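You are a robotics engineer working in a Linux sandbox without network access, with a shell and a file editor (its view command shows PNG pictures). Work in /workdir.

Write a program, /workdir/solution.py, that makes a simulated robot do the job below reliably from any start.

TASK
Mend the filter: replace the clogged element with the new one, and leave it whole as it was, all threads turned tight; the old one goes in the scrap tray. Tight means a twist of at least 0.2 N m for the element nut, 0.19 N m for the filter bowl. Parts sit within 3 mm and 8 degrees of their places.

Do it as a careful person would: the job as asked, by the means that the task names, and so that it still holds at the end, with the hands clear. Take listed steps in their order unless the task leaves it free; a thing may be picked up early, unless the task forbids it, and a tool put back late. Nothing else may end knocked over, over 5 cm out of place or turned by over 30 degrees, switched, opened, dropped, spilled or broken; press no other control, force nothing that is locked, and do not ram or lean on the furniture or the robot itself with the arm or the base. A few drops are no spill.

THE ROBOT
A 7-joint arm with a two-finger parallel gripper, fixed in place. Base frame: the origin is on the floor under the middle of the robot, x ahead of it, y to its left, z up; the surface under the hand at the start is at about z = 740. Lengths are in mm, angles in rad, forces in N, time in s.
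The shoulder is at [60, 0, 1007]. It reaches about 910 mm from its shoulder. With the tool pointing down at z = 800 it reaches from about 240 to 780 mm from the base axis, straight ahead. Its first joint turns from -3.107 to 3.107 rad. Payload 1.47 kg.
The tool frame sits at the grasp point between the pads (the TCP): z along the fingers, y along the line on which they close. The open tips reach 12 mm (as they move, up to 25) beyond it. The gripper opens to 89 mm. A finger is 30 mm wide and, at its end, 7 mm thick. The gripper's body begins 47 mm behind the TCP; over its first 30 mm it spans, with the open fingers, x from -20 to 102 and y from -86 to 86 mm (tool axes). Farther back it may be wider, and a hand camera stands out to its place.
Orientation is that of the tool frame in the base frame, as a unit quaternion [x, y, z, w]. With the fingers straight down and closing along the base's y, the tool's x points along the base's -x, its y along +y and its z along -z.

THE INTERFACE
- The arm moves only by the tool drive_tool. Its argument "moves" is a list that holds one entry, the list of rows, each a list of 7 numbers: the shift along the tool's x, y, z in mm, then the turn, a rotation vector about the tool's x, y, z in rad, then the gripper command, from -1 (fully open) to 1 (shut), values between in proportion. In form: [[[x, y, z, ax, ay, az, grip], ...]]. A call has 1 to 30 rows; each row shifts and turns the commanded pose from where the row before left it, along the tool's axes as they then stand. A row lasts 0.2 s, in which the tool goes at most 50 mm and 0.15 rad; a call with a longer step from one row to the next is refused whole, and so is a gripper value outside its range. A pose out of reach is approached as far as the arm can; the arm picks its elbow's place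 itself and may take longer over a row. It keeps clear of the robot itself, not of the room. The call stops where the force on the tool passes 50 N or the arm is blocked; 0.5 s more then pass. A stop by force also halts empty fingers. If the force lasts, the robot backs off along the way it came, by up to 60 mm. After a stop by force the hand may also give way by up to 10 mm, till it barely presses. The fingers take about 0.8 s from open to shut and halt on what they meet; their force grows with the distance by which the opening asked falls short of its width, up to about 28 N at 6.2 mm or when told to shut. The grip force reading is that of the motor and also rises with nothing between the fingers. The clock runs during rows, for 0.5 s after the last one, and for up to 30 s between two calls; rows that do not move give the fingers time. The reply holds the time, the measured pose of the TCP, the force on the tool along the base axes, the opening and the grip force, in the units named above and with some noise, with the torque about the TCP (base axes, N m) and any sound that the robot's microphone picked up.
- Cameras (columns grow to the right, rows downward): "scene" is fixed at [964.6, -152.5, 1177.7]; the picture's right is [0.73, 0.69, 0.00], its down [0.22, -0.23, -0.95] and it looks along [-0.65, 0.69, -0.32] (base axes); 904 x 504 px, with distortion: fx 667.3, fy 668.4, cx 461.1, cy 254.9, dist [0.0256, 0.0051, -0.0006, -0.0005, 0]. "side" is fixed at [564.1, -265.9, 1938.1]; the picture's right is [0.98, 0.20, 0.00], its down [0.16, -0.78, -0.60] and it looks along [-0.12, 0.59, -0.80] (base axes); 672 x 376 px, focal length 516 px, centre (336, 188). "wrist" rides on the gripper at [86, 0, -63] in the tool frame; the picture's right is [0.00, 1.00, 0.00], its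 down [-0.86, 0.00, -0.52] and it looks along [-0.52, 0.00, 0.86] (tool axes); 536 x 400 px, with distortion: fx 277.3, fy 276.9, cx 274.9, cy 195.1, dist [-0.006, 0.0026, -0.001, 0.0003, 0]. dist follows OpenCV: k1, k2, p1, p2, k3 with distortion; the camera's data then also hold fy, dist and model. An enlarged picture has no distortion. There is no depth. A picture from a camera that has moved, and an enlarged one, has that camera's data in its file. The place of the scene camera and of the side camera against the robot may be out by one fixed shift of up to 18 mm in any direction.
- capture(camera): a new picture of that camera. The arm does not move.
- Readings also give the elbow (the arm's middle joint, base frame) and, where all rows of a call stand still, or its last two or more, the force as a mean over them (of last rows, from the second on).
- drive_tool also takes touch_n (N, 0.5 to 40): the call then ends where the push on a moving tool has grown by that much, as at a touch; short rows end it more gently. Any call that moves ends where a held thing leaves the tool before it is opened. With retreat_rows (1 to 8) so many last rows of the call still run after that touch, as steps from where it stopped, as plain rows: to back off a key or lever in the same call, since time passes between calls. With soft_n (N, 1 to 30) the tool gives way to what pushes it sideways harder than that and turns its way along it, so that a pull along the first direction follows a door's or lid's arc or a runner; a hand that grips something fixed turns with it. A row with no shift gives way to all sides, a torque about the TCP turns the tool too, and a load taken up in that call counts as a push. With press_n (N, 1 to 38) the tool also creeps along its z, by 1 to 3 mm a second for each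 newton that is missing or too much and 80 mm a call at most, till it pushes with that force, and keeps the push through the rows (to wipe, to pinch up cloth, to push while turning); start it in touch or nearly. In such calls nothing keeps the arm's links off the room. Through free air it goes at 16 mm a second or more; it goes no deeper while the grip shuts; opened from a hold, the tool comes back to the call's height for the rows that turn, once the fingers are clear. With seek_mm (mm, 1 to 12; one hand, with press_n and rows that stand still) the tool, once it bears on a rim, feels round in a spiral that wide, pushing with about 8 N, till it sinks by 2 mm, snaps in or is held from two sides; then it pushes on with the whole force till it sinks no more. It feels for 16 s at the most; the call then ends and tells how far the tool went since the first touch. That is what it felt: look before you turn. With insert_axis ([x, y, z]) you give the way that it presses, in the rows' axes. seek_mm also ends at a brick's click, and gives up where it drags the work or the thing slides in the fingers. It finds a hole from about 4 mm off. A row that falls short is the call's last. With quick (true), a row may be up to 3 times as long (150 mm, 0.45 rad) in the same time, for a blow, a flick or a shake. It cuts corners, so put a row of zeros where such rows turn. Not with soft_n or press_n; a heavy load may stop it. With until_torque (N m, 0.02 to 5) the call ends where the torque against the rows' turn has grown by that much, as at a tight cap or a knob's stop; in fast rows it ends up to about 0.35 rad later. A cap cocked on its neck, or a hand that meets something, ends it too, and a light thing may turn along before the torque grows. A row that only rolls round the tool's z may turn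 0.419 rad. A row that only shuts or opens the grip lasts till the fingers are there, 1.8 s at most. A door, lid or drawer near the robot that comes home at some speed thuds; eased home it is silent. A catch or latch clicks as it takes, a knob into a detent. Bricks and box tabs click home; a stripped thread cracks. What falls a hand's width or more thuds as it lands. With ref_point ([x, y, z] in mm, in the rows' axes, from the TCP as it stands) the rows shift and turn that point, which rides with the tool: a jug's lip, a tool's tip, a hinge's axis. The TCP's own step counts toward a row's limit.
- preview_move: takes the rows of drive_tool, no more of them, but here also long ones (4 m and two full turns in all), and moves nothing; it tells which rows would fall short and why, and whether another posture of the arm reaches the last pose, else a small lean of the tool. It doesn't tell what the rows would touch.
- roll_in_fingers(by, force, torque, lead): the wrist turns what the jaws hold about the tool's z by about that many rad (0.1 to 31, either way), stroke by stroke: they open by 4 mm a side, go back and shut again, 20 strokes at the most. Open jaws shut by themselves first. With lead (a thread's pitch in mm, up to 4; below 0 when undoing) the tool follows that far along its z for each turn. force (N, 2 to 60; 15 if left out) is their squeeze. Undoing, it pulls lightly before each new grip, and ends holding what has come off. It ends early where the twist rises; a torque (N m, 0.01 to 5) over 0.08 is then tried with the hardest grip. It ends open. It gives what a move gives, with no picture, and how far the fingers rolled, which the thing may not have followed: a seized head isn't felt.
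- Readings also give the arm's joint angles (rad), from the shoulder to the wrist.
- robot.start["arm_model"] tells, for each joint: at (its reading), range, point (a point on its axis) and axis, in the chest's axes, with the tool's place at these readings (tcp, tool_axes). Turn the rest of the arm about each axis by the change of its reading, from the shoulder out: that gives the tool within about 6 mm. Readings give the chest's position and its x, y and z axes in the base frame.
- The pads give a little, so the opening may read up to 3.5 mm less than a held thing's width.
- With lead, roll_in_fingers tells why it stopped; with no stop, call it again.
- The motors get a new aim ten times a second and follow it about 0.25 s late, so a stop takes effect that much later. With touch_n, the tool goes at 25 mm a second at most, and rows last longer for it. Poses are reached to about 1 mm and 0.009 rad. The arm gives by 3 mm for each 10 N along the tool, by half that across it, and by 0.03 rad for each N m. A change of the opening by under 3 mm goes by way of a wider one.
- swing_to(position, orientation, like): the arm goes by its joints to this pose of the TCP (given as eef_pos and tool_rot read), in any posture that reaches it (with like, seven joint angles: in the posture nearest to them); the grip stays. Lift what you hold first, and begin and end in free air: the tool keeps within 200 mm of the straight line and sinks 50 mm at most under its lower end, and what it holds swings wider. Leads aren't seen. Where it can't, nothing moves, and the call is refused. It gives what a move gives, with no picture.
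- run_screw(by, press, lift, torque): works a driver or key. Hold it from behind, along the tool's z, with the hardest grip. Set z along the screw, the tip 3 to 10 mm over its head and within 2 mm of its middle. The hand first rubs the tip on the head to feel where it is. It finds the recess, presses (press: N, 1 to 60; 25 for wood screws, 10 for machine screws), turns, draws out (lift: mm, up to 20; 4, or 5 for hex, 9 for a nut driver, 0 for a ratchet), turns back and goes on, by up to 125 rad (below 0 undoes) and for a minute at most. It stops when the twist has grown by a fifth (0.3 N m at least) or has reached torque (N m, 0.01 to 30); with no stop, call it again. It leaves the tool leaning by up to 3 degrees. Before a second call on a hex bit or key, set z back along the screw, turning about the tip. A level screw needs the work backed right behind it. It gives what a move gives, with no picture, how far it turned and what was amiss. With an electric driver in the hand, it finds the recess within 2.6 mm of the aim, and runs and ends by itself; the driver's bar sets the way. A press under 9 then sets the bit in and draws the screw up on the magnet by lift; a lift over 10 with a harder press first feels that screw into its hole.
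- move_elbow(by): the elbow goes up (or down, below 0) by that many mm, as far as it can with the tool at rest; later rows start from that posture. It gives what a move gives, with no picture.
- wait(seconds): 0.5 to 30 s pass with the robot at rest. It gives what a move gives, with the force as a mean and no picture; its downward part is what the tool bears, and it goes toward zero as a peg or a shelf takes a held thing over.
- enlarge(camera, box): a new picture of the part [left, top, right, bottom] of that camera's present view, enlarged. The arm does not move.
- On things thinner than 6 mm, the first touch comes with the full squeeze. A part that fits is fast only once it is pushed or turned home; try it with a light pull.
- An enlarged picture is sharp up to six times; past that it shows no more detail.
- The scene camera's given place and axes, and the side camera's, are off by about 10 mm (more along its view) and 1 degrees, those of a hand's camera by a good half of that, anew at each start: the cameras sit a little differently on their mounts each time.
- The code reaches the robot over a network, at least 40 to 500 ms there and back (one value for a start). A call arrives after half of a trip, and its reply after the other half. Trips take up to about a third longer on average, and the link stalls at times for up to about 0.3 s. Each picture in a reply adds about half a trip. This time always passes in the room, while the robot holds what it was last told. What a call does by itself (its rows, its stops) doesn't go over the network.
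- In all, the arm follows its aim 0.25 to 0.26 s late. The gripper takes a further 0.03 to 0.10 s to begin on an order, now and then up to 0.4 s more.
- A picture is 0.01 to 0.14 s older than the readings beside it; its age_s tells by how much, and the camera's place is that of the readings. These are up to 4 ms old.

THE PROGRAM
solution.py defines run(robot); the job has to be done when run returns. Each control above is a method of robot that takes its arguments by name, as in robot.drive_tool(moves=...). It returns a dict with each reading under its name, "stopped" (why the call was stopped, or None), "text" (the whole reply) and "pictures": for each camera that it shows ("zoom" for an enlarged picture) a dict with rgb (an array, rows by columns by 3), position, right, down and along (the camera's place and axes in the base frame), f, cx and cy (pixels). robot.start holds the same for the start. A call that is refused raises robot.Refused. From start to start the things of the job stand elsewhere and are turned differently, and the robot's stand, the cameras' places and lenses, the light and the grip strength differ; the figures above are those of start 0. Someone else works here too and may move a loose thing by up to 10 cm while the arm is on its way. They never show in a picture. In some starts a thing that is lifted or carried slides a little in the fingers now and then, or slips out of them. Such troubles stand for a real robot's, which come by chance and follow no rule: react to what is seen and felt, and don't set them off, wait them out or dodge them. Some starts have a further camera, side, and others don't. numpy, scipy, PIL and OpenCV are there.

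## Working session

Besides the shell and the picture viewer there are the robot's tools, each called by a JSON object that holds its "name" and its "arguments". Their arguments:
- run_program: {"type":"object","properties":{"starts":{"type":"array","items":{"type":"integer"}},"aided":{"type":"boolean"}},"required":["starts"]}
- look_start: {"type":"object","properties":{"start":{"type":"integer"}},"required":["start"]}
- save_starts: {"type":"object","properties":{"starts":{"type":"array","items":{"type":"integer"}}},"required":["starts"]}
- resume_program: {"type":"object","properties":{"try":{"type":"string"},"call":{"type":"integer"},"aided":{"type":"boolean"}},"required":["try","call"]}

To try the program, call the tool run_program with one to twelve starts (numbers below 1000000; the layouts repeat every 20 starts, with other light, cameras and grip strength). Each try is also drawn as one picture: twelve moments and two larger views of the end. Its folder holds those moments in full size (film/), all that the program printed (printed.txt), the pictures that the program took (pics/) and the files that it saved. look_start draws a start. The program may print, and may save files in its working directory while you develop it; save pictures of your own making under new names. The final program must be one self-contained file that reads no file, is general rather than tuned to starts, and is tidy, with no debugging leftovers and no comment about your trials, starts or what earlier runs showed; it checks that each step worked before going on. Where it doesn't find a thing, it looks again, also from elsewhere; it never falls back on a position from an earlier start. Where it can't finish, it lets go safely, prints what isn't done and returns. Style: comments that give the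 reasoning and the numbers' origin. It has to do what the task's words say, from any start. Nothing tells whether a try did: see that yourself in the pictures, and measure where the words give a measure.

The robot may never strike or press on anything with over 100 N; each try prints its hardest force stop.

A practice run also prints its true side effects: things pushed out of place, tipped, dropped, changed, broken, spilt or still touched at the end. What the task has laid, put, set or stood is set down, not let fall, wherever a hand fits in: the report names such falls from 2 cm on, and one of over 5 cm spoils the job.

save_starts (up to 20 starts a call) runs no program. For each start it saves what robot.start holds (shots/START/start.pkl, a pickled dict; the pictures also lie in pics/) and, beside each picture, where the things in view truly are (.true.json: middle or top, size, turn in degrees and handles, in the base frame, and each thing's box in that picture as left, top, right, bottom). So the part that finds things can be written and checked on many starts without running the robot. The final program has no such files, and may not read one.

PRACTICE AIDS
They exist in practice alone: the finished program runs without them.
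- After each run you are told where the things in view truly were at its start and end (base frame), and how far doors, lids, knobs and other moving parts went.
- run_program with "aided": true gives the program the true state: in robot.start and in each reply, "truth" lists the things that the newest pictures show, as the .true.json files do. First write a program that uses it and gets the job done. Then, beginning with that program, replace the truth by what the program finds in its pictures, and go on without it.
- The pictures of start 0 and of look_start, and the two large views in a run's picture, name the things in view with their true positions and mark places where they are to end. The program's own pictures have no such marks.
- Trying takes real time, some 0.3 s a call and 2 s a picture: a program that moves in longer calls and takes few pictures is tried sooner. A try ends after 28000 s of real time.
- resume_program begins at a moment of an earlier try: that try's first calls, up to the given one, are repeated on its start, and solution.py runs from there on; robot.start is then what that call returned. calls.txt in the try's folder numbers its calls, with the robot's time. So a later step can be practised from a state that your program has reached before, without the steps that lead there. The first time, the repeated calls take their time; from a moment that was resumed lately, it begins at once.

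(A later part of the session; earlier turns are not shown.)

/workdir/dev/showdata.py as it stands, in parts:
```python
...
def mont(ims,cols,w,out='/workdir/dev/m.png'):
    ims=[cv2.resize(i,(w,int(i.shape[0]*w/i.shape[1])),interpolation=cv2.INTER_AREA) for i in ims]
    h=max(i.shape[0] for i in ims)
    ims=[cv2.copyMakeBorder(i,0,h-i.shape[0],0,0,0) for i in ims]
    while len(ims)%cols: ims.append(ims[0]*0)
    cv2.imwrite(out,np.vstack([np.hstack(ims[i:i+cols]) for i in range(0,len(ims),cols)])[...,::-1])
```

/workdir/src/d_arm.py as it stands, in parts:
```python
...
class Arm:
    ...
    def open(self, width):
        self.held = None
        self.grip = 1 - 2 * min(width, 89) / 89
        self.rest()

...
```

{"name": "run_program", "arguments": {"starts": [48,49,50,51,52,53,54,55,56,57,58,59], "aided": true}}

```text
start 48: the program ran to its end; ended at 2220 s after 726 calls; force stops 0; side effects: none; picture: runs/021_start48/film.png
truly, at the start (base frame, mm): filter head middle [602.0, -203.0, 787.0], turned -86.0 degrees; new element middle [520.0, -54.0, 759.0], turned 162.0 degrees; element nut middle [602.0, -203.0, 829.0], turned -86.0 degrees; filter bowl middle [602.0, -203.0, 819.0], turned -86.0 degrees; clogged element middle [602.0, -203.0, 803.0], turned -86.0 degrees; scrap tray top [528.0, 339.0, 744.0], turned -90.0 degrees
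truly, at the end (base frame, mm): filter head middle [601.0, -203.0, 787.0], turned -86.0 degrees; new element middle [520.0, -54.0, 759.0], turned 162.0 degrees; element nut middle [546.0, 64.0, 747.0], turned -117.0 degrees; filter bowl middle [450.0, -200.0, 785.0], turned 151.0 degrees; clogged element middle [601.0, -203.0, 803.0], turned -86.0 degrees; scrap tray top [528.0, 339.0, 744.0], turned -90.0 degrees; filter leaflet middle [833.0, 120.0, 873.0], turned -88.0 degrees; scrap tray middle [528.0, 339.0, 755.0], turned -90.0 degrees
drop 0 element nut (array([-74.,  85.,   7.]), 0) 556.2
drop 0 recovered 673.3
drop 1 element nut (array([99.,  7.,  7.]), 180) 687.2
drop 1 recovered 917.9
drop 2 element nut (array([ 68., -25.,  21.]), 0) 933.3
   after wiping (array([104., -22.,  13.]), 90) 1809.7
drop 2 recovered 2199.9

start 49: the program ran to its end; ended at 1691 s after 493 calls; force stops 0; side effects: none; picture: runs/021_start49/film.png
truly, at the start (base frame, mm): filter head middle [421.0, 322.0, 787.0], turned -1.0 degrees; new element middle [517.0, 206.0, 759.0], turned -79.0 degrees; element nut middle [421.0, 322.0, 829.0], turned -1.0 degrees; filter bowl middle [421.0, 322.0, 819.0], turned -1.0 degrees; clogged element middle [421.0, 322.0, 803.0], turned -1.0 degrees; scrap tray top [240.0, 648.0, 744.0], turned -45.0 degrees; scrap tray middle [240.0, 648.0, 755.0], turned -45.0 degrees
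truly, at the end (base frame, mm): filter head middle [421.0, 322.0, 787.0], turned -1.0 degrees; new element middle [261.0, 445.0, 759.0], turned 56.0 degrees; element nut middle [421.0, 322.0, 829.0], turned -1.0 degrees; filter bowl middle [406.0, 171.0, 785.0], turned -7.0 degrees; clogged element middle [421.0, 322.0, 803.0], turned -1.0 degrees; scrap tray top [240.0, 648.0, 744.0], turned -45.0 degrees; scrap tray middle [240.0, 648.0, 755.0], turned -45.0 degrees
drop 0 new element (array([  51., -126.,   15.]), 90) 345.1
drop 0 recovered 488.7
drop 1 new element (array([120.,  29.,  19.]), 0) 503.3
the new element slipped out of the fingers
drop 1 recovered 640.9
drop 2 new element (array([-58., -32.,  33.]), 0) 655.9
   after wiping (array([-141.,  -37.,   14.]), 90) 1511.1
drop 2 recovered 1668.8

start 50: the program ran to its end; ended at 1554 s after 531 calls; force stops 0; side effects: none; picture: runs/021_start50/film.png
truly, at the start (base frame, mm): filter head middle [490.0, 518.0, 787.0], turned 0.0 degrees; new element middle [643.0, 334.0, 759.0], turned -60.0 degrees; element nut middle [490.0, 518.0, 829.0], turned 0.0 degrees; filter bowl middle [490.0, 518.0, 819.0], turned 0.0 degrees; clogged element middle [490.0, 518.0, 803.0], turned 0.0 degrees; scrap tray top [346.0, 684.0, 744.0], turned -45.0 degrees
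truly, at the end (base frame, mm): filter head middle [491.0, 519.0, 787.0], turned 0.0 degrees; new element middle [643.0, 334.0, 759.0], turned -60.0 degrees; element nut middle [364.0, 371.0, 747.0], turned -38.0 degrees; filter bowl middle [490.0, 370.0, 785.0], turned -62.0 degrees; clogged element middle [491.0, 519.0, 803.0], turned 0.0 degrees; scrap tray top [346.0, 684.0, 744.0], turned -45.0 degrees; scrap tray middle [346.0, 684.0, 755.0], turned -45.0 degrees
drop 0 element nut (array([-47., 131.,  13.]), 90) 558.3
drop 0 recovered 750.0
drop 1 element nut (array([ 68., -20.,  21.]), 180) 764.0
   after wiping (array([118., -19.,   7.]), 0) 1427.5
drop 1 recovered 1532.8

start 51: the program ran to its end; ended at 3645 s after 845 calls; force stops 0; side effects: none; picture: runs/021_start51/film.png
truly, at the start (base frame, mm): filter head middle [525.0, 388.0, 787.0], turned -24.0 degrees; new element middle [597.0, 250.0, 759.0], turned 154.0 degrees; element nut middle [525.0, 388.0, 829.0], turned -24.0 degrees; filter bowl middle [525.0, 388.0, 819.0], turned -24.0 degrees; clogged element middle [525.0, 388.0, 803.0], turned -24.0 degrees; scrap tray top [311.0, 578.0, 744.0], turned -45.0 degrees
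truly, at the end (base frame, mm): filter head middle [525.0, 388.0, 787.0], turned -24.0 degrees; new element middle [597.0, 250.0, 759.0], turned 154.0 degrees; element nut middle [525.0, 388.0, 829.0], turned -24.0 degrees; filter bowl middle [703.0, 358.0, 768.0], turned 31.0 degrees; clogged element middle [525.0, 388.0, 803.0], turned -24.0 degrees; scrap tray top [311.0, 578.0, 744.0], turned -45.0 degrees; filter leaflet middle [760.0, 493.0, 873.0], turned -59.0 degrees; scrap tray middle [311.0, 578.0, 755.0], turned -45.0 degrees
drop 0 filter bowl (array([-192.,   42.,   28.]), 92) 299.2
drop 0 recovered 463.6
drop 1 filter bowl (array([-174.,  -43.,   28.]), 92) 478.7
   after wiping (array([-174.,  -43.,   28.]), 92) 1076.5
   after wiping (array([-174.,  -43.,   28.]), 92) 1695.5
   after wiping (array([-174.,  -43.,   28.]), 92) 2329.5
   after wiping (array([-177.,  -43.,   28.]), 92) 2983.4
   after wiping (array([-177.,  -43.,   28.]), 92) 3640.6
drop 1 NOT recovered: too many tries

start 52: the program ran to its end; ended at 2001 s after 679 calls; force stops 0; side effects: none; picture: runs/021_start52/film.png
truly, at the start (base frame, mm): filter head middle [421.0, 418.0, 787.0], turned -81.0 degrees; new element middle [561.0, 214.0, 759.0], turned 92.0 degrees; element nut middle [421.0, 418.0, 829.0], turned -81.0 degrees; filter bowl middle [421.0, 418.0, 819.0], turned -81.0 degrees; clogged element middle [421.0, 418.0, 803.0], turned -81.0 degrees; scrap tray top [275.0, 613.0, 744.0], turned -45.0 degrees
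truly, at the end (base frame, mm): filter head middle [421.0, 418.0, 787.0], turned -81.0 degrees; new element middle [561.0, 214.0, 759.0], turned 92.0 degrees; element nut middle [442.0, 230.0, 747.0], turned -59.0 degrees; filter bowl middle [270.0, 409.0, 785.0], turned -20.0 degrees; clogged element middle [421.0, 418.0, 803.0], turned -81.0 degrees; scrap tray top [275.0, 613.0, 744.0], turned -45.0 degrees
drop 0 element nut (array([103.,  -0.,   7.]), 0) 614.8
drop 0 recovered 713.1
drop 1 element nut (array([-127.,    2.,    7.]), 0) 726.5
drop 1 recovered 827.1
drop 2 element nut (array([41., 85.,  7.]), 180) 840.6
drop 2 recovered 1056.1
drop 3 element nut (array([ 74., -39.,  21.]), 180) 1068.6
   after wiping (array([124., -37.,   7.]), 0) 1875.1
drop 3 recovered 1980.2

start 53: the program ran to its end; ended at 1316 s after 441 calls; force stops 0; side effects: none; picture: runs/021_start53/film.png
truly, at the start (base frame, mm): filter head middle [425.0, 290.0, 787.0], turned -54.0 degrees; new element middle [511.0, 458.0, 759.0], turned 66.0 degrees; element nut middle [425.0, 290.0, 829.0], turned -54.0 degrees; filter bowl middle [425.0, 290.0, 819.0], turned -54.0 degrees; clogged element middle [425.0, 290.0, 803.0], turned -54.0 degrees; scrap tray top [275.0, 613.0, 744.0], turned -45.0 degrees
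truly, at the end (base frame, mm): filter head middle [425.0, 290.0, 787.0], turned -54.0 degrees; new element middle [511.0, 458.0, 759.0], turned 66.0 degrees; element nut middle [523.0, 136.0, 747.0], turned -155.0 degrees; filter bowl middle [565.0, 354.0, 785.0], turned -24.0 degrees; clogged element middle [305.0, 632.0, 759.0], turned -134.0 degrees; scrap tray top [276.0, 613.0, 744.0], turned -45.0 degrees; scrap tray middle [276.0, 613.0, 755.0], turned -45.0 degrees
drop 0 clogged element (array([ 354., -106.,   19.]), 90) 583.3
   after wiping (array([ 354., -106.,   19.]), 90) 1262.4

start 54: the program ran to its end; ended at 5193 s after 1927 calls; force stops 0; side effects: none; picture: runs/021_start54/film.png
truly, at the start (base frame, mm): filter head middle [414.0, 400.0, 787.0], turned -126.0 degrees; new element middle [564.0, 332.0, 759.0], turned 11.0 degrees; element nut middle [414.0, 400.0, 829.0], turned -126.0 degrees; filter bowl middle [414.0, 400.0, 819.0], turned -126.0 degrees; clogged element middle [414.0, 400.0, 803.0], turned -126.0 degrees; scrap tray top [275.0, 684.0, 744.0], turned -45.0 degrees
truly, at the end (base frame, mm): filter head middle [414.0, 400.0, 787.0], turned -126.0 degrees; new element middle [564.0, 332.0, 759.0], turned 11.0 degrees; element nut middle [496.0, 224.0, 753.0], turned -62.0 degrees; filter bowl middle [289.0, 491.0, 785.0], turned -9.0 degrees; clogged element middle [414.0, 400.0, 803.0], turned -126.0 degrees; scrap tray top [275.0, 684.0, 744.0], turned -45.0 degrees; filter leaflet middle [667.0, 526.0, 873.0], turned -45.0 degrees; scrap tray middle [275.0, 684.0, 755.0], turned -45.0 degrees
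drop 0 element nut (array([ 10., -96.,   7.]), 0) 553.0
drop 0 recovered 665.2
drop 1 element nut (array([57., 32., 27.]), 90) 677.5
   after wiping (array([153.,  30.,  13.]), 90) 1409.5
   after wiping (array([ -95., -173.,   13.]), 90) 2163.9
   after wiping (array([ -93., -166.,   13.]), 90) 3173.6
   after wiping (array([ -95., -171.,   13.]), 90) 4160.6
   after wiping (array([ -93., -169.,   13.]), 90) 5190.2
drop 1 NOT recovered: too many tries

start 55: the program ran to its end; ended at 1002 s after 387 calls; force stops 0; side effects: none; picture: runs/021_start55/film.png
truly, at the start (base frame, mm): filter head middle [437.0, 40.0, 787.0], turned -94.0 degrees; new element middle [505.0, -136.0, 759.0], turned 39.0 degrees; element nut middle [437.0, 40.0, 829.0], turned -94.0 degrees; filter bowl middle [437.0, 40.0, 819.0], turned -94.0 degrees; clogged element middle [437.0, 40.0, 803.0], turned -94.0 degrees; scrap tray top [528.0, 389.0, 744.0], turned -90.0 degrees; scrap tray middle [528.0, 389.0, 755.0], turned -90.0 degrees; filter leaflet middle [784.0, 117.0, 873.0], turned -77.0 degrees
truly, at the end (base frame, mm): filter head middle [437.0, 40.0, 787.0], turned -94.0 degrees; new element middle [476.0, 182.0, 755.0], turned 172.0 degrees; element nut middle [437.0, 40.0, 829.0], turned -94.0 degrees; filter bowl middle [584.0, 40.0, 785.0], turned -74.0 degrees; clogged element middle [437.0, 40.0, 803.0], turned -94.0 degrees; scrap tray top [528.0, 389.0, 744.0], turned -90.0 degrees; filter leaflet middle [784.0, 117.0, 873.0], turned -77.0 degrees; scrap tray middle [528.0, 389.0, 755.0], turned -90.0 degrees
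real slip
drop 0 new element (array([-115.,  -79.,   19.]), 0) 352.4
drop 0 recovered 404.0
drop 1 new element (array([-52.,  91.,  15.]), 90) 416.3
drop 1 recovered 573.5
real slip
drop 2 new element (array([-158.,  -30.,   19.]), 180) 581.9
drop 2 recovered 639.0
drop 3 new element (array([-209.,  -78.,   15.]), 90) 653.3
drop 3 recovered 807.3
drop 4 new element (array([-153.,   53.,   15.]), 90) 823.1
drop 4 recovered 985.0
drop 5 new element (array([144., -31.,  15.]), 90) 998.2

start 56: the program ran to its end; ended at 5736 s after 2246 calls; force stops 0; side effects: none; picture: runs/021_start56/film.png
truly, at the start (base frame, mm): filter head middle [423.0, 575.0, 787.0], turned -17.0 degrees; new element middle [531.0, 413.0, 759.0], turned 114.0 degrees; element nut middle [423.0, 575.0, 829.0], turned -17.0 degrees; filter bowl middle [423.0, 575.0, 819.0], turned -17.0 degrees; clogged element middle [423.0, 575.0, 803.0], turned -17.0 degrees; scrap tray top [240.0, 719.0, 744.0], turned -45.0 degrees
truly, at the end (base frame, mm): filter head middle [423.0, 575.0, 787.0], turned -17.0 degrees; new element middle [531.0, 413.0, 759.0], turned 114.0 degrees; element nut middle [413.0, 338.0, 753.0], turned -47.0 degrees; filter bowl middle [375.0, 429.0, 785.0], turned -149.0 degrees; clogged element middle [423.0, 575.0, 803.0], turned -17.0 degrees; scrap tray top [240.0, 719.0, 744.0], turned -45.0 degrees; scrap tray middle [240.0, 719.0, 755.0], turned -45.0 degrees; filter leaflet middle [680.0, 730.0, 873.0], turned -49.0 degrees
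drop 0 element nut (array([70., 94.,  7.]), 0) 583.0
drop 0 recovered 689.0
drop 1 element nut (array([170.,  38.,  13.]), 90) 701.2
   after wiping (array([-59., 231.,  13.]), 90) 1723.0
   after wiping (array([-63., 227.,  13.]), 90) 2629.6
   after wiping (array([-61., 232.,  13.]), 90) 3623.2
   after wiping (array([-63., 228.,  13.]), 90) 4543.1
   after wiping (array([-58., 229.,  13.]), 90) 5732.8
drop 1 NOT recovered: too many tries

start 57: the program ran to its end; ended at 1015 s after 449 calls; force stops 0; side effects: none; picture: runs/021_start57/film.png
truly, at the start (base frame, mm): filter head middle [581.0, 37.0, 787.0], turned -80.0 degrees; new element middle [561.0, -143.0, 759.0], turned 105.0 degrees; element nut middle [581.0, 37.0, 829.0], turned -80.0 degrees; filter bowl middle [581.0, 37.0, 819.0], turned -80.0 degrees; clogged element middle [581.0, 37.0, 803.0], turned -80.0 degrees; scrap tray top [578.0, 289.0, 744.0], turned -90.0 degrees; scrap tray middle [578.0, 289.0, 755.0], turned -90.0 degrees
truly, at the end (base frame, mm): filter head middle [581.0, 37.0, 787.0], turned -80.0 degrees; new element middle [561.0, -143.0, 759.0], turned 105.0 degrees; element nut middle [581.0, 37.0, 829.0], turned -80.0 degrees; filter bowl middle [612.0, -93.0, 772.0], turned 174.0 degrees; clogged element middle [581.0, 37.0, 803.0], turned -80.0 degrees; scrap tray top [578.0, 289.0, 744.0], turned -90.0 degrees; filter leaflet middle [819.0, 93.0, 873.0], turned -75.0 degrees; scrap tray middle [578.0, 289.0, 755.0], turned -90.0 degrees
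drop 0 filter bowl (array([142.,  22.,  28.]), 92) 326.8
drop 0 recovered 472.3
drop 1 filter bowl (array([-242.,  -20.,   28.]), 92) 489.1
drop 1 recovered 677.6
real slip
drop 2 filter bowl (array([-230.,  171.,   45.]), 0) 680.7
drop 2 recovered 707.8
drop 3 filter bowl (array([-125.,   86.,   28.]), 92) 723.4
drop 3 recovered 858.3
drop 4 filter bowl (array([116., -86.,  28.]), 92) 871.3
drop 4 recovered 997.1
drop 5 filter bowl (array([-134.,   -7.,   32.]), 103) 1011.8

start 58: the program ran to its end; ended at 1741 s after 550 calls; force stops 0; side effects: none; picture: runs/021_start58/film.png
truly, at the start (base frame, mm): filter head middle [587.0, 137.0, 787.0], turned -18.0 degrees; new element middle [500.0, -86.0, 759.0], turned 119.0 degrees; element nut middle [587.0, 137.0, 829.0], turned -18.0 degrees; filter bowl middle [587.0, 137.0, 819.0], turned -18.0 degrees; clogged element middle [587.0, 137.0, 803.0], turned -18.0 degrees; scrap tray top [578.0, 339.0, 744.0], turned -90.0 degrees
truly, at the end (base frame, mm): filter head middle [587.0, 137.0, 787.0], turned -18.0 degrees; new element middle [500.0, -86.0, 759.0], turned 119.0 degrees; element nut middle [406.0, 305.0, 747.0], turned -168.0 degrees; filter bowl middle [606.0, -30.0, 785.0], turned -169.0 degrees; clogged element middle [587.0, 137.0, 803.0], turned -18.0 degrees; scrap tray top [578.0, 339.0, 744.0], turned -90.0 degrees; scrap tray middle [578.0, 339.0, 755.0], turned -90.0 degrees
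the filter bowl slipped out of the fingers
drop 0 element nut (array([ 73., -21.,  21.]), 0) 612.5
   after wiping (array([ 95., -25.,  11.]), 36) 1429.2
drop 0 recovered 1721.3

start 59: the program ran to its end; ended at 691 s after 267 calls; force stops 0; side effects: gf old was dropped, not set down; picture: runs/021_start59/film.png
truly, at the start (base frame, mm): filter head middle [601.0, -72.0, 787.0], turned -54.0 degrees; new element middle [456.0, -96.0, 759.0], turned 41.0 degrees; element nut middle [601.0, -72.0, 829.0], turned -54.0 degrees; filter bowl middle [601.0, -72.0, 819.0], turned -54.0 degrees; clogged element middle [601.0, -72.0, 803.0], turned -54.0 degrees; scrap tray top [578.0, 239.0, 744.0], turned -90.0 degrees
truly, at the end (base frame, mm): filter head middle [602.0, -72.0, 787.0], turned -54.0 degrees; new element middle [456.0, -96.0, 759.0], turned 41.0 degrees; element nut middle [485.0, 75.0, 747.0], turned 20.0 degrees; filter bowl middle [506.0, -201.0, 785.0], turned -79.0 degrees; clogged element middle [609.0, 193.0, 759.0], turned 161.0 degrees; scrap tray top [578.0, 239.0, 744.0], turned -90.0 degrees; scrap tray middle [578.0, 239.0, 755.0], turned -90.0 degrees; filter leaflet middle [881.0, -49.0, 873.0], turned -75.0 degrees
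drop 0 clogged element (array([ 211., -162.,   19.]), 90) 640.9
```

```bash
cd /workdir; for s in 53 59; do echo == $s; awk '/WHERE/{f=1} f' runs/021_start$s/log.txt | cut -c1-200 | head -24; done; echo; grep -n "set_down_anew" -A12 runs/021_start53/log.txt | cut -c1-200
```

```text
== 53
 583.3  WHERE (array([ 354., -106.,   19.]), 90) filter [425.0, 290.0, 787.0] -54.0
 583.3  attempt(discard, clogged element)
 583.3      find(scrap tray)
 589.0        matches(view, scrap tray) -> [[scrap tray,[271.   613.   739.7    2.36]]] 
 589.0      find -> scrap tray pose [271.   613.   739.7    2.36] err [-4.  0.] true z 755.0 tilt 0
 592.9    patch_in_tray() -> None None
 592.9    take_off(clogged element)
 592.9      find(filter)
 598.2        agreement 0.86 #22
 598.2      find -> filter pose [424.02 288.38 739.7    2.2 ] err [-0.98 -1.62] true z 787.0 tilt 0
 604.3        settle([424.02 288.38 863.7 ], 2.40) -> True p [423.9 288.6 863.7] aimz 863.7 M -0.03 turn 2.40 tilt [0.14 4.  ] op 14.2 F [-0.3, 0.4, -0.4]
 608.1        slide(842.90) -> False p [424.3 288.9 843. ] aimz 842.9 M -0.02 turn 2.40 tilt [0.14 4.  ] op 14.2 F [-0.8, -0.1, -0.2]
 609.9        slide(863.70) -> False p [423.9 288.6 864.4] aimz 863.7 M 0.01 turn 2.40 tilt [0.14 4.  ] op 14.2 F [0.0, 1.0, 0.3]
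 609.9    take_off -> False 
 609.9    pick_up(clogged element)
 609.9      find(clogged element)
 614.0        agreement 0.00 #23
 615.1        matches(view, clogged element) -> [[clogged element,[394.75 652.25 739.7    0.  ]],[clogged element/L,[427.75 591.75 739.7    0.26]],[clogged element,[425.25 586.75 739.7    0.  ]],[clog
 624.4        matches(view, clogged element) -> [[clogged element/L,[483.25 609.25 739.7    1.05]]] 
 629.4        matches(view, clogged element) -> [[clogged element/L,[483.25 609.25 739.7    1.05]]] 
 629.4        stands_out(view, clogged element, clogged element/L, [483.22 609.93 739.7    1.09]) -> False 
 637.0        matches(view, clogged element) -> [[clogged element/L,[483.25 609.25 739.7    1.05]],[clogged element,[485.75 601.75 739.7    0.  ]]] 
 637.0        matches(view, clogged element) -> [[clogged element,[169.75 652.25 739.7    0.  ]],[clogged element/L,[490.75 495.75 739.7    2.62]],[clogged element/L,[157.25 667.75 739.7    2.09]],[cl
 659.7        matches(view, clogged element) -> [[clogged element,[248.25 755.75 739.7    0.  ]],[clogged element/L,[485.75 596.75 739.7    2.62]]] 
== 59
 640.9  WHERE (array([ 211., -162.,   19.]), 90) filter [602.0, -72.0, 787.0] -54.0
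 640.9  attempt(discard, clogged element)
 640.9      find(scrap tray)
 649.3        matches(view, scrap tray) -> [[scrap tray,[577.   235.   739.8    1.57]]] 
 649.3      find -> scrap tray pose [577.   235.   739.8    1.57] err [-1. -4.] true z 755.0 tilt 0
 654.3    patch_in_tray() -> arr (173, array([605.89, 188.76, 758.8 ]))
 654.3    set_down_anew(arr)
 668.2      slide(776.80) -> True p [606.2 189.4 794.2] aimz 794.2 M 0.02 turn -2.00 tilt [1.48 1.35] op 38.8 F [-0.46, -0.2, 0.75]
 672.2      slide(836.80) -> False p [605.5 189.2 836.4] aimz 836.8 M 0.03 turn -2.00 tilt [1.61 4.17] op 38.8 F [1.1, -0.5, 0.4]
 672.2      find(scrap tray)
 682.6        matches(view, scrap tray) -> [[scrap tray,[577.   235.   739.8    1.57]]] 
 682.6      find -> scrap tray pose [577.   235.   739.8    1.57] err [-1. -4.] true z 755.0 tilt 0
 686.9    patch_in_tray() -> arr (175, array([604.36, 188.51, 758.8 ]))
 686.9  WHERE (array([ 211., -162.,   19.]), 90) filter [602.0, -72.0, 787.0] -54.0
 686.9  withdraw()

314:1280.4    set_down_anew(arr)
315-1291.3      slide(776.70) -> False p [297.6 624.8 778.7] aimz 776.7 M -0.02 turn -0.40 tilt [-4.46  0.27] op 53.1 F [0.0, 0.4, 0.1]
316-1292.7      shut(36) -> True p [297.5 624.8 778.9] aimz 776.7 M 0.01 turn -0.40 tilt [-4.46  0.27] op 37.7 F [-0.04, 0.36, 0.2]
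317-1294.1      slide(788.70) -> False p [298.2 625.1 790.9] aimz 788.7 M -0.03 turn -0.40 tilt [-3.41  2.9 ] op 37.7 F [0.2, 0.2, -0.1]
318-1297.8      slide(761.70) -> True p [297.9 624.5 778.9] aimz 778.9 M 0.0 turn -0.40 tilt [-4.46  0.27] op 37.7 F [-0.19, -0.35, 0.27]
319-1302.2      slide(836.70) -> False p [297.8 625.1 836.4] aimz 836.7 M 0.0 turn -0.40 tilt [-3.41  2.9 ] op 52.4 F [1.0, 0.3, -0.2]
320-1302.2      find(scrap tray)
321-1309.0        matches(view, scrap tray) -> [[scrap tray,[271.   613.   739.7    2.36]]] 
322-1309.0      find -> scrap tray pose [271.   613.   739.7    2.36] err [-5.  0.] true z 755.0 tilt 0
323-1313.1    patch_in_tray() -> arr (112, array([304.13, 626.81, 758.7 ]))
324-1313.1  WHERE (array([ 348., -105.,   19.]), 90) filter [425.0, 290.0, 787.0] -54.0
325-1313.1  withdraw()
```

```bash
cd /workdir; for s in 54 56; do echo == $s; grep -v "matches\|agreement" runs/021_start$s/log.txt | awk -v t=$([ $s = 54 ] && echo 1409 || echo 701) '$1>t' | cut -c1-190 | head -75; done
```

```text
== 54
 [478.52 438.8  739.8 ]
 [500.31 468.71 739.8 ]])
 [433.26 471.76 739.8 ]
 [455.04 501.67 739.8 ]])
 [433.26 471.76 739.8 ]
 [455.04 501.67 739.8 ]])
 [388.32 452.53 739.8 ]
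 [371.35 464.89 739.8 ]])
 [355.36 407.26 739.8 ]
 [338.38 419.62 739.8 ]])
 [350.84 358.59 739.8 ]
 [329.06 328.68 739.8 ]])
 [396.11 325.62 739.8 ]
 [374.33 295.71 739.8 ]])
 [441.04 344.86 739.8 ]
 [458.02 332.5  739.8 ]])
 [474.01 390.13 739.8 ]
 [490.99 377.77 739.8 ]])
1409.5      wipe -> False 
1409.5    WHERE (array([153.,  30.,  13.]), 90) filter [414.0, 400.0, 787.0] -126.0
1409.5    take_off(element nut)
1409.5      find(filter)
1416.3      find -> filter pose [414.33 398.73 739.8    0.94] err [ 0.33 -1.27] true z 787.0 tilt 0
1421.7        settle([414.33 398.73 882.  ], 2.40) -> True p [414.7 398.9 881.8] aimz 882.0 M 0.01 turn 2.40 tilt [-0.2   3.99] op 13.5 F [0.1, -0.3, 1.3]
1426.2        slide(858.00) -> False p [413.9 398.5 858. ] aimz 858.0 M -0.01 turn 2.40 tilt [-0.1  2. ] op 13.5 F [0.7, -0.8, 0.0]
1428.0        slide(882.00) -> False p [414.8 398.7 883.3] aimz 882.0 M 0.0 turn 2.40 tilt [-0.2   3.99] op 13.5 F [0.2, 0.2, -1.6]
1428.0    take_off -> False 
1428.0    pick_up(element nut)
1428.0      find(element nut)
1444.7        stands_out(view, element nut, element nut/L, [479.66 540.56 739.8    2.5 ]) -> True 
1444.7      find -> element nut/L pose [479.66 540.56 739.8    2.5 ] err [-1.34  0.56] true z 753.0 tilt 90
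1444.7      lay_out(element nut, element nut/L, 0)
1444.7        roomiest([[[479.66 540.56 739.8 ],-1.55,26.60],[[482.07 538.76 739.8 ],-1.55,26.60],[[477.26 542.36 739.8 ],-1.55,26.60],[[479.66 540.56 739.8 ],1.59,26.60]], element nut, 0) -
1463.1        settle([477.87 538.16 801.4 ], 0.02) -> True p [478.4 538.5 803.7] aimz 801.4 M -0.01 turn 0.02 tilt [ 9.81 11.64] op 36.5 F [-1.6, -2.9, 2.5]
1465.3        slide(780.80) -> True p [477.1 537.9 803.6] aimz 803.6 M -0.06 turn 0.02 tilt [5.37 2.68] op 36.5 F [-0.13, -0.99, 1.1]
1465.3      lay_out -> False 
1465.3      find(element nut)
1473.7        stands_out(view, element nut, element nut/L, [479.55 540.82 739.8    2.5 ]) -> True 
1473.7      find -> element nut/L pose [479.55 540.82 739.8    2.5 ] err [-1.45  0.82] true z 753.0 tilt 90
1473.7      lay_out(element nut, element nut/L, 1)
1473.7        roomiest([[[479.55 540.82 739.8 ],-1.56,26.60],[[481.95 539.02 739.8 ],-1.56,26.60],[[477.16 542.63 739.8 ],-1.56,26.60],[[479.55 540.82 739.8 ],1.58,26.60]], element nut, 1) -
1492.4        settle([477.74 538.43 801.4 ], 0.01) -> False p [479.6 538.2 805.6] aimz 805.6 M 0.02 turn 0.01 tilt [6.28 5.35] op 36.5 F [0.09, 0.08, 0.17]
1492.4      lay_out -> False 
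1492.4      find(element nut)
1500.8        stands_out(view, element nut, element nut/L, [479.58 540.7  739.8    2.5 ]) -> True 
1500.8      find -> element nut/L pose [479.58 540.7  739.8    2.5 ] err [-1.42  0.7 ] true z 753.0 tilt 90
1500.8      lay_out(element nut, element nut/L, 2)
1500.8        roomiest([[[479.58 540.7  739.8 ],-1.55,26.60],[[481.99 538.91 739.8 ],-1.55,26.60],[[477.18 542.49 739.8 ],-1.55,26.60],[[479.58 540.7  739.8 ],1.59,26.60]], element nut, 2) -
1519.2        settle([479.58 540.7  801.4 ], 0.02) -> False p [482.  540.8 810.3] aimz 810.3 M -0.01 turn 0.02 tilt [7.15 8.06] op 36.5 F [-0.31, -0.61, 0.6]
1519.2      lay_out -> False 
1519.2      find(element nut)
1527.6        stands_out(view, element nut, element nut/L, [479.51 540.61 739.8    2.5 ]) -> True 
1527.6      find -> element nut/L pose [479.51 540.61 739.8    2.5 ] err [-1.49  0.61] true z 753.0 tilt 90
1527.6      lay_out(element nut, element nut/L, 3)
1527.6        roomiest([[[479.51 540.61 739.8 ],-1.55,26.60],[[481.92 538.82 739.8 ],-1.55,26.60],[[477.1 542.4 739.8],-1.55,26.60],[[479.51 540.61 739.8 ],1.59,26.60]], element nut, 3) -> [
1543.6        settle([481.92 538.82 801.4 ], 1.59) -> True p [481.9 538.7 801.1] aimz 801.4 M -0.04 turn 1.59 tilt [0.63 1.9 ] op 48.4 F [0.0, -0.4, -1.0]
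1546.4        slide(780.80) -> True p [481.9 538.9 788.5] aimz 788.5 M -0.01 turn 1.59 tilt [0.63 1.9 ] op 48.4 F [-0.45, -0.19, -0.09]
1546.4      lay_out -> False 
1546.4      find(element nut)
1552.6        stands_out(view, element nut, element nut/L, [479.49 540.82 739.8    2.5 ]) -> True 
1552.6      find -> element nut/L pose [479.49 540.82 739.8    2.5 ] err [-1.51  0.82] true z 753.0 tilt 90
1552.6      lay_out(element nut, element nut/L, 4)
1552.6        roomiest([[[479.49 540.82 739.8 ],-1.55,26.60],[[481.9  539.02 739.8 ],-1.55,26.60],[[477.09 542.61 739.8 ],-1.55,26.60],[[479.49 540.82 739.8 ],1.59,26.60]], element nut, 4) -
1570.8        settle([481.29 543.22 801.4 ], 0.02) -> False p [480.1 545.  813. ] aimz 813.0 M -0.05 turn 0.02 tilt [5.36 2.69] op 36.3 F [-0.14, -0.87, 0.78]
1570.8      lay_out -> False 
1570.8      find(element nut)
1579.2        stands_out(view, element nut, element nut/L, [479.46 540.8  739.8    2.5 ]) -> True 
1579.2      find -> element nut/L pose [479.46 540.8  739.8    2.5 ] err [-1.54  0.8 ] true z 753.0 tilt 90
1579.2      lay_out(element nut, element nut/L, 5)
1579.2        roomiest([[[479.46 540.8  739.8 ],-1.55,26.60],[[481.86 539.01 739.8 ],-1.55,26.60],[[477.05 542.59 739.8 ],-1.55,26.60],[[479.46 540.8  739.8 ],1.59,26.60]], element nut, 5) -
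1597.5        settle([479.46 540.8  801.4 ], 0.02) -> False p [481.2 543.5 808.5] aimz 808.5 M -0.04 turn 0.02 tilt [ 8.92 13.44] op 36.3 F [-0.13, -0.67, 0.4]
1597.5      lay_out -> False 
1597.5      find(element nut)
1603.4        stands_out(view, element nut, element nut/L, [479.45 540.66 739.8    2.5 ]) -> True 
1603.4      find -> element nut/L pose [479.45 540.66 739.8    2.5 ] err [-1.55  0.66] true z 753.0 tilt 90
== 56
 701.2  WHERE (array([170.,  38.,  13.]), 90) filter [423.0, 575.0, 787.0] -17.0
 701.2  attempt(get, element nut)
 701.2    take_off(element nut)
 701.2      find(filter)
 707.9      find -> filter pose [423.99 574.35 740.     2.85] err [ 0.99 -0.65] true z 787.0 tilt 0
 713.4        settle([423.99 574.35 882.2 ], 2.40) -> True p [424.3 573.8 882. ] aimz 882.2 M 0.04 turn 2.40 tilt [1.72 2.25] op 13.7 F [0.2, 0.1, -0.4]
 717.8        slide(858.20) -> False p [424.3 574.6 858.8] aimz 858.2 M -0.01 turn 2.40 tilt [1.72 2.25] op 13.7 F [-0.3, -0.2, 0.7]
 719.6        slide(882.20) -> False p [423.6 574.3 883. ] aimz 882.2 M 0.01 turn 2.40 tilt [1.72 2.25] op 13.7 F [0.8, -0.4, -0.8]
 719.6    take_off -> False 
 719.6    pick_up(element nut)
 719.6      find(element nut)
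 772.7        stands_out(view, element nut, element nut/L, [248.32 586.61 740.     1.08]) -> True 
 772.7      find -> element nut/L pose [248.32 586.61 740.     1.08] err [-1.68 -1.39] true z 753.0 tilt 90
 772.7      lay_out(element nut, element nut/L, 0)
 772.7        roomiest([[[248.32 586.61 740.  ],-0.18,26.60],[[249.73 589.26 740.  ],-0.18,26.60],[[246.91 583.96 740.  ],-0.18,26.60],[[248.32 586.61 740.  ],1.39,15.00]], element nut, 0) -
 786.6        settle([250.97 585.2  801.6 ], 1.39) -> True p [251.3 585.2 801.7] aimz 801.6 M 0.01 turn 1.39 tilt [-2.91 -3.39] op 36.7 F [-1.4, -0.3, -0.3]
 788.5        slide(781.00) -> False p [250.7 584.4 781.9] aimz 781.0 M -0.03 turn 1.39 tilt [-2.91 -3.39] op 36.7 F [-0.2, 0.5, 0.1]
 789.9        shut(15.00) -> True p [250.7 584.5 782.2] aimz 781.0 M 0.0 turn 1.39 tilt [-2.91 -3.39] op 15.2 F [0.1, -0.66, 1.07]
 789.9        free_spot(element nut, [400,490], [-100,0,60]) -> [415. 335. 740.] 
 789.9        set_down([415. 335. 740.], 1.57)
 801.5          slide(791.00) -> False p [414.8 334.5 788.8] aimz 791.0 M -0.01 turn 1.57 tilt [ 1.84 -0.79] op 15.2 F [0.3, -0.5, 0.3]
 804.6          slide(766.00) -> True p [414.6 335.2 782.3] aimz 782.3 M 0.04 turn 1.57 tilt [ 1.84 -0.79] op 15.2 F [-0.02, -0.09, -0.07]
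 807.9          slide(806.60) -> False p [414.  335.6 807.7] aimz 806.6 M -0.02 turn 1.57 tilt [ 1.84 -0.79] op 30.3 F [0.7, 0.6, 0.4]
 807.9        set_down -> True 
 807.9      lay_out -> True 
 807.9      find(element nut)
 813.5        stands_out(view, element nut, element nut/L, [411.28 337.04 740.     1.12]) -> True 
 813.5      find -> element nut/L pose [411.28 337.04 740.     1.12] err [-1.72 -0.96] true z 753.0 tilt 90
 813.5      lay_out(element nut, element nut/L, 0)
 813.5        roomiest([[[411.28 337.04 740.  ],0.35,26.60],[[412.6  339.74 740.  ],0.35,26.60],[[409.96 334.35 740.  ],0.35,26.60],[[411.28 337.04 740.  ],-2.79,26.60]], element nut, 0) -> 
 832.2        settle([413.98 335.72 801.6 ], -1.22) -> True p [413.8 336.1 801. ] aimz 801.6 M 0.05 turn -1.22 tilt [-3.89  0.91] op 36.5 F [-0.3, -0.5, 0.4]
 834.1        slide(781.00) -> False p [414.  335.2 781.4] aimz 781.0 M 0.0 turn -1.22 tilt [-3.89  0.91] op 36.5 F [0.1, 0.3, -0.5]
 835.5        shut(15.00) -> True p [413.8 335.  781.2] aimz 781.0 M -0.02 turn -1.22 tilt [-3.89  0.91] op 15.1 F [0.2, 0.05, -0.06]
 835.5        free_spot(element nut, [400,490], [-100,0,60]) -> [415. 335. 740.] 
 835.5        set_down([415. 335. 740.], -1.57)
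 844.4          slide(791.00) -> False p [415.4 334.9 789.5] aimz 791.0 M 0.02 turn -1.57 tilt [-2.89  3.41] op 15.1 F [-0.1, 0.4, 0.0]
 847.7          slide(766.00) -> True p [414.9 335.2 781.1] aimz 781.1 M -0.01 turn -1.57 tilt [-2.89  3.41] op 15.1 F [0.38, -0.07, 0.19]
 851.0          slide(806.60) -> False p [414.9 334.9 806.7] aimz 806.6 M -0.01 turn -1.57 tilt [-2.89  3.41] op 30.5 F [0.5, 0.4, -0.3]
 851.0        set_down -> True 
 851.0      lay_out -> True 
 851.0      find(element nut)
 861.3        stands_out(view, element nut, element nut/L, [411.34 336.35 740.     1.18]) -> True 
 861.3      find -> element nut/L pose [411.34 336.35 740.     1.18] err [-1.66 -0.65] true z 753.0 tilt 90
 861.3      lay_out(element nut, element nut/L, 0)
 861.3        roomiest([[[411.34 336.35 740.  ],0.42,26.60],[[412.49 339.12 740.  ],0.42,26.60],[[410.2  333.57 740.  ],0.42,26.60],[[411.34 336.35 740.  ],-2.73,26.60]], element nut, 0) -> 
 880.2        settle([414.12 335.2  801.6 ], -1.16) -> True p [414.1 335.3 801.5] aimz 801.6 M -0.02 turn -1.16 tilt [-3.92  0.79] op 36.3 F [0.3, -0.5, 0.2]
 882.1        slide(781.00) -> False p [414.7 335.3 781.1] aimz 781.0 M 0.01 turn -1.16 tilt [-3.92  0.79] op 36.3 F [-0.9, -0.5, 0.0]
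 883.5        shut(15.00) -> True p [414.6 335.3 781.3] aimz 781.0 M 0.0 turn -1.16 tilt [-3.92  0.79] op 15.1 F [-0.09, -0.04, 0.26]
 883.5        free_spot(element nut, [400,490], [-100,0,60]) -> [415. 335. 740.] 
 883.5        set_down([415. 335. 740.], -1.57)
 892.3          slide(791.00) -> False p [414.9 335.1 789.7] aimz 791.0 M 0.0 turn -1.57 tilt [-4.73  4.2 ] op 15.1 F [0.4, -0.3, -0.6]
 895.6          slide(766.00) -> True p [414.3 334.3 781.4] aimz 781.4 M 0.02 turn -1.57 tilt [-2.89  3.41] op 15.1 F [0.08, 0.01, 0.42]
 898.9          slide(806.60) -> False p [414.6 334.  805.3] aimz 806.6 M 0.03 turn -1.57 tilt [-4.73  4.2 ] op 30.5 F [0.5, 0.6, 0.2]
 898.9        set_down -> True 
 898.9      lay_out -> True 
 898.9      find(element nut)
 909.1        stands_out(view, element nut, element nut/L, [409.83 336.31 740.     1.17]) -> True 
 909.1      find -> element nut/L pose [409.83 336.31 740.     1.17] err [-2.17 -0.69] true z 753.0 tilt 90
 909.1      lay_out(element nut, element nut/L, 0)
 909.1        roomiest([[[409.83 336.31 740.  ],0.40,26.60],[[411.   339.07 740.  ],0.40,26.60],[[408.66 333.54 740.  ],0.40,26.60],[[409.83 336.31 740.  ],-2.74,26.60]], element nut, 0) -> 
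 928.0        settle([412.6  335.14 801.6 ], -1.17) -> True p [412.  334.6 801.4] aimz 801.6 M 0.01 turn -1.17 tilt [-3.92  0.8 ] op 36.4 F [-0.6, -0.2, 0.1]
 929.9        slide(781.00) -> False p [412.6 334.6 781.8] aimz 781.0 M -0.01 turn -1.17 tilt [-3.92  0.8 ] op 36.4 F [0.1, 0.2, 0.8]
 931.3        shut(15.00) -> True p [412.9 334.8 782.6] aimz 781.0 M 0.02 turn -1.17 tilt [-1.56  2.36] op 14.8 F [0.75, 0.35, 1.2]
 931.3        free_spot(element nut, [400,490], [-100,0,60]) -> [415. 335. 740.] 
 931.3        set_down([415. 335. 740.], -1.57)
 940.1          slide(791.00) -> False p [414.7 335.3 789.6] aimz 791.0 M 0.01 turn -1.57 tilt [-2.89  3.41] op 14.8 F [0.0, 0.0, -0.2]
 943.2          slide(766.00) -> True p [415.3 335.8 782.7] aimz 782.7 M 0.01 turn -1.57 tilt [-2.89  3.41] op 14.8 F [-0.14, 0.22, -0.14]
 946.3          slide(806.60) -> False p [414.5 334.9 807.4] aimz 806.6 M -0.03 turn -1.57 tilt [-0.24  4.47] op 30.3 F [-0.1, -0.4, 0.4]
 946.3        set_down -> True 
 946.3      lay_out -> True 
 946.3      find(element nut)
 956.5        stands_out(view, element nut, element nut/L, [411.29 337.92 740.     1.2 ]) -> True 
 956.5      find -> element nut/L pose [411.29 337.92 740.     1.2 ] err [-1.71 -0.08] true z 753.0 tilt 90
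 956.5      lay_out(element nut, element nut/L, 0)
 956.5        roomiest([[[411.29 337.92 740.  ],0.43,26.60],[[412.38 340.71 740.  ],0.43,26.60],[[410.2  335.12 740.  ],0.43,26.60],[[411.29 337.92 740.  ],-2.71,26.60]], element nut, 0) -> 
```

```bash
cd /workdir; awk '$1>478 && $1<900' runs/021_start51/log.txt | cut -c1-230 | head -70
```

```text
 478.7  WHERE (array([-174.,  -43.,   28.]), 92) filter [525.0, 388.0, 787.0] -24.0
 478.7  attempt(get, filter bowl)
 478.7    take_off(filter bowl)
 478.7      find(filter)
 485.8        agreement 0.57 #28
 485.8      find -> filter pose [526.21 388.2  739.6    2.73] err [1.21 0.2 ] true z 787.0 tilt 0
 491.9        settle([526.21 388.2  908.6 ], 2.40) -> True p [526.  388.3 908.6] aimz 908.6 M -0.02 turn 2.40 tilt [ 3.95 -2.09] op 13.6 F [-0.2, -0.3, 0.8]
 496.8        slide(884.60) -> False p [525.8 388.2 885.9] aimz 884.6 M 0.01 turn 2.40 tilt [ 3.95 -2.09] op 13.6 F [0.0, -0.1, 0.1]
 498.9        slide(908.60) -> False p [526.4 387.8 909.8] aimz 908.6 M -0.02 turn 2.40 tilt [ 3.95 -2.09] op 13.6 F [-0.6, -0.2, 0.9]
 498.9    take_off -> False 
 498.9    pick_up(filter bowl)
 498.9      find(filter bowl)
 502.0        agreement 0.03 #29
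 504.3        matches(view, filter bowl) -> [] 
 504.3        matches(view, filter bowl) -> [[filter bowl/L,[824.62 315.62 739.6    0.52]],[filter bowl/L,[800.38 301.38 739.6    3.67]],[filter bowl/L,[594.12 637.38 739.6    1.31]],[filter bowl/L,[603.62 565.12 739.6    5.24]]] 
 524.2        matches(view, filter bowl) -> [] 
 524.2        matches(view, filter bowl) -> [[filter bowl/L,[613.12 623.12 739.6    4.19]],[filter bowl/L,[781.38 306.12 739.6    2.09]],[filter bowl/L,[819.88 301.38 739.6    0.52]],[filter bowl/L,[613.12 589.38 739.6    2.09]]] 
 550.3        matches(view, filter bowl) -> [] 
 565.5        matches(view, filter bowl) -> [[filter bowl,[354.12 416.38 739.6    0.  ]],[filter bowl/L,[349.38 421.12 739.6    5.76]],[filter bowl/L,[325.12 435.88 739.6    2.62]],[filter bowl,[310.88 440.62 739.6    0.  ]]] 
 581.8        matches(view, filter bowl) -> [[filter bowl,[133.12 411.62 739.6    0.  ]],[filter bowl,[123.62 512.38 739.6    0.  ]],[filter bowl/L,[157.38 502.88 739.6    6.02]],[filter bowl/L,[133.12 411.62 739.6    0.  ]]] 
 594.4        matches(view, filter bowl) -> [[filter bowl/L,[623.12 262.88 739.6    0.  ]],[filter bowl/L,[594.12 267.62 739.6    2.88]],[filter bowl,[618.38 258.12 739.6    0.  ]],[filter bowl,[675.88 253.38 739.6    0.  ]]] 
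 607.7        matches(view, filter bowl) -> [[filter bowl,[810.38 166.88 739.6    0.  ]],[filter bowl,[858.38 143.12 739.6    0.  ]],[filter bowl/L,[815.12 157.38 739.6    2.88]],[filter bowl/L,[877.38 138.38 739.6    6.02]]] 
 629.8        matches(view, filter bowl) -> [[filter bowl/L,[445.38 507.62 739.6    3.4 ]],[filter bowl,[445.38 507.62 739.6    0.  ]],[filter bowl,[411.62 594.12 739.6    0.  ]],[filter bowl,[440.62 613.12 739.6    0.  ]]] 
 644.9        matches(view, filter bowl) -> [[filter bowl/L,[704.38 363.62 739.6    5.24]]] 
 653.3        matches(view, filter bowl) -> [[filter bowl/L,[704.38 363.62 739.6    5.24]]] 
 675.2        matches(view, filter bowl) -> [[filter bowl/L,[ 80.38 680.62 739.6    4.19]],[filter bowl,[176.38 651.62 739.6    0.  ]],[filter bowl,[ 75.62 675.88 739.6    0.  ]],[filter bowl/L,[147.88 623.12 739.6    3.93]]] 
 690.5        matches(view, filter bowl) -> [[filter bowl/L,[  8.62 733.38 739.6    0.79]],[filter bowl,[262.88 805.12 739.6    0.  ]],[filter bowl/L,[248.62 805.12 739.6    3.67]],[filter bowl/L,[-20.38 704.38 739.6    3.93]]] 
 699.0        matches(view, filter bowl) -> [[filter bowl/L,[378.38 757.12 739.6    3.67]],[filter bowl,[378.38 757.12 739.6    0.  ]],[filter bowl,[282.38 795.62 739.6    0.  ]],[filter bowl/L,[282.38 795.62 739.6    3.93]]] 
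 731.9        matches(view, filter bowl) -> [[filter bowl,[747.62  27.62 739.6    0.  ]],[filter bowl/L,[733.38  32.38 739.6    2.88]],[filter bowl,[714.38 -63.62 739.6    0.  ]],[filter bowl,[690.12 -48.88 739.6    0.  ]]] 
 747.6        matches(view, filter bowl) -> [] 
 755.4        matches(view, filter bowl) -> [] 
 769.3        matches(view, filter bowl) -> [] 
 796.8        matches(view, filter bowl) -> [] 
 813.1        matches(view, filter bowl) -> [] 
 829.9        matches(view, filter bowl) -> [] 
 864.5        matches(view, filter bowl) -> [] 
 879.4        matches(view, filter bowl) -> [] 
 879.4      find raised Lost('the filter bowl was not found')
 879.4    pick_up raised Lost('the filter bowl was not found')
 879.4    clear_filter()
 879.4      find(filter)
 890.7        agreement 0.43 #30
 890.7      find -> filter pose [526.27 388.2  739.6    2.73] err [1.27 0.2 ] true z 787.0 tilt 0
 890.7      wipe(2.73, [[501.66 429.43 739.6 ]
 890.7        roomiest([[[439.3  456.54 739.6 ],1.85,0],[[439.3  456.54 739.6 ],-1.29,0]], None) -> [[439.3  456.54 739.6 ],1.85,0] 
 897.9        settle([501.66 429.43 924.6 ], 1.96) -> True p [501.2 429.3 924.5] aimz 924.6 M -0.02 turn 1.96 tilt [-0.81 -3.92] op 13.6 F [0.7, -0.5, -0.2]
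```

```bash
cd /workdir; cat dev/t3.py | head -40; ls runs/021_start51/pics | head -5; grep -n "capture" runs/021_start51/calls.txt | awk '$2>480 && $2<660'; grep -n "capture" runs/021_start53/calls.txt | awk '$2>583 && $2<600 || $2>1262'; ls runs/021_start53/pics | grep -v json | tail -8
```

```text
import sys,re,glob,json,cv2,numpy as np,pickle
from multiprocessing import Pool
src=''.join(open(f).read() for f in sorted(glob.glob('/workdir/src/[a-e]_*.py'))); exec(src)
np.set_printoptions(precision=2,suppress=True,linewidth=200)
def nums(s): return np.array(re.findall(r'-?\d+\.?\d*(?:e[-+]\d+)?',s),float)
def pic(run,n,cam):
    p=json.load(open(f'{run}/pics/{n:03d}_{cam}.json')); p['rgb']=cv2.imread(f'{run}/pics/{n:03d}_{cam}.png')[...,::-1].copy(); return p
def cases(run):
    calls=[l.split() for l in open(run+'/calls.txt')]
    P=sorted(f.split('/')[-1] for f in glob.glob(run+'/pics/*.png') if 'zoom' not in f and '/000_' not in f)
    T=[float(c[1]) for c in calls if c[3]=='capture']; assert len(P)==len(T),(run,len(P),len(T))
    caps={t:int(f[:3]) for t,f in zip(T,P) if 'wrist' in f}
    L=open(run+'/log.txt').read().split('\n'); seen=set()
    for i,l in enumerate(L):
        if 'calibrate(' in l and 'mount' in l:
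            mount=nums(l.split('mount')[1].split('pose')[0]); fp=nums(l.split('pose')[1].split('table')[0])
        m=re.search(r'matches\(view, (filter bowl|new element|element nut|clogged element)\)',l)
        if m:
            t=float(l.split()[0]); t=next((c for c in caps if -0.1<c-t<0.7),None); nx=next((x for x in L[i:] if 'find -> '+m.group(1) in x and 'true z' in x),None)
            if t in caps and nx and t not in seen:
                seen.add(t)
                true=nums(nx.split('pose')[1].split('err')[0])[:2]-nums(nx.split('err')[1].split('true')[0]); tilt=nums(nx.split('tilt')[1])[0]
                yield run,caps[t],m.group(1),mount,fp,true,tilt
def one(c):
    run,n,name,mount,fp,true,tilt=c
    p=pic(run,n,'wrist'); v=View(p,mount)
    part={'filter bowl':Part(name,BOWL,CAP),'element nut':Part(name,NUT,NUT_FACE)}.get(name) or Part(name,ELEMENT,ELEMENT_RIM)
    spots=grid(*[np.arange(-800,900,48)]*2); spots=spots[(polar(spots)[0]>200)&(polar(spots)[0]<800)]
    out=[]
    for form,yaws in ((part,[0]),(part.on_its_side(),np.arange(0,2*np.pi if 'bowl' in name else np.pi,np.pi/12))):
        R=search(v,form.body,yaws,~v.table,spots,740)
        tr=[(s,np.linalg.norm(q[:2]-true)) for s,q in R if np.linalg.norm(q[:2]-true)<30]
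        own=lambda q: np.abs(placed((q[:3]-fp[:3])[None],np.r_[0,0,0,-fp[3]])[0,:2])
        fa=[(s,q) for s,q in R if np.linalg.norm(q[:2]-true)>60 and (own(q)>[95,62]).any()]
        out.append((f'{tr[0][0]:.2f} e{tr[0][1]:4.1f}' if tr else '   -      ')+' false '+(f'{fa[0][0]:.2f} {fa[0][1][:2].round()}' if fa else '-').ljust(18))
    tcp=np.array(p['position'])+v.axes@np.array([0,0,0]); 
    return f'{run[-2:]} {n:3d} {name[-7:]} tilt {tilt:3.0f} d{np.linalg.norm(np.array(p["position"][:2])-true):4.0f} | st {out[0]} | ly {out[1]}'
if __name__=='__main__':
    C=[c for r in sys.argv[1:] for c in cases(r)]
    with Pool(2) as P: R=P.map(one,C)
000_scene.json
000_scene.png
000_side.json
000_side.png
000_wrist.json
175:175 504.8 s capture
176:176 507.3 s capture
178:178 524.7 s capture
179:179 525.8 s capture
181:181 550.8 s capture
184:184 566.1 s capture
186:186 582.3 s capture
188:188 594.9 s capture
190:190 608.1 s capture
192:192 630.2 s capture
194:194 645.4 s capture
196:196 653.9 s capture
258:258 583.4 s capture
260:260 589.1 s capture
262:262 593.0 s capture
419:419 1262.5 s capture
421:421 1276.5 s capture
423:423 1280.5 s capture
436:436 1309.0 s capture
438:438 1313.1 s capture
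439:439 1313.3 s capture
390_wrist.png
392_zoom.png
468_scene.png
470_wrist.png
472_wrist.png
485_wrist.png
487_wrist.png
488_scene.png
```

```bash
cd /workdir; cat > dev/pp.py <<'E'
import sys,glob,json,cv2,numpy as np
sys.path.insert(0,'/workdir/dev')
def pictures(run):
    calls=[l.split() for l in open(run+'/calls.txt')]
    P=sorted((f for f in glob.glob(run+'/pics/*.png') if '/000_' not in f),key=lambda f:int(f.split('/')[-1].split('_')[0]))
    T=[float(c[1]) for c in calls if c[3] in('capture','enlarge')]; assert len(P)==len(T),(len(P),len(T))
    return list(zip(T,P))
def load(f):
    p=json.load(open(f[:-4]+'.json')); p['rgb']=cv2.imread(f)[...,::-1].copy(); return p
if __name__=='__main__':
    from showdata import mont
    ims=[]
    for spec in sys.argv[3:]:
        run,a,b=spec.split(':')
        for t,f in pictures('runs/'+run):
            if float(a)<=t<=float(b):
                im=cv2.imread(f)[...,::-1].copy(); cv2.putText(im,f'{run[-2:]} {t:.0f} '+f.split('/')[-1][:-4],(4,22),0,0.7,(255,255,0),2); ims.append(im)
    mont(ims,int(sys.argv[1]),int(sys.argv[2]))
E
python dev/pp.py 4 480 021_start51:500:660 && cp dev/m.png dev/m1.png; python dev/pp.py 4 480 021_start53:588:594 021_start53:1270:1313.2 021_start59:645:687
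```

```text
(no output)
```

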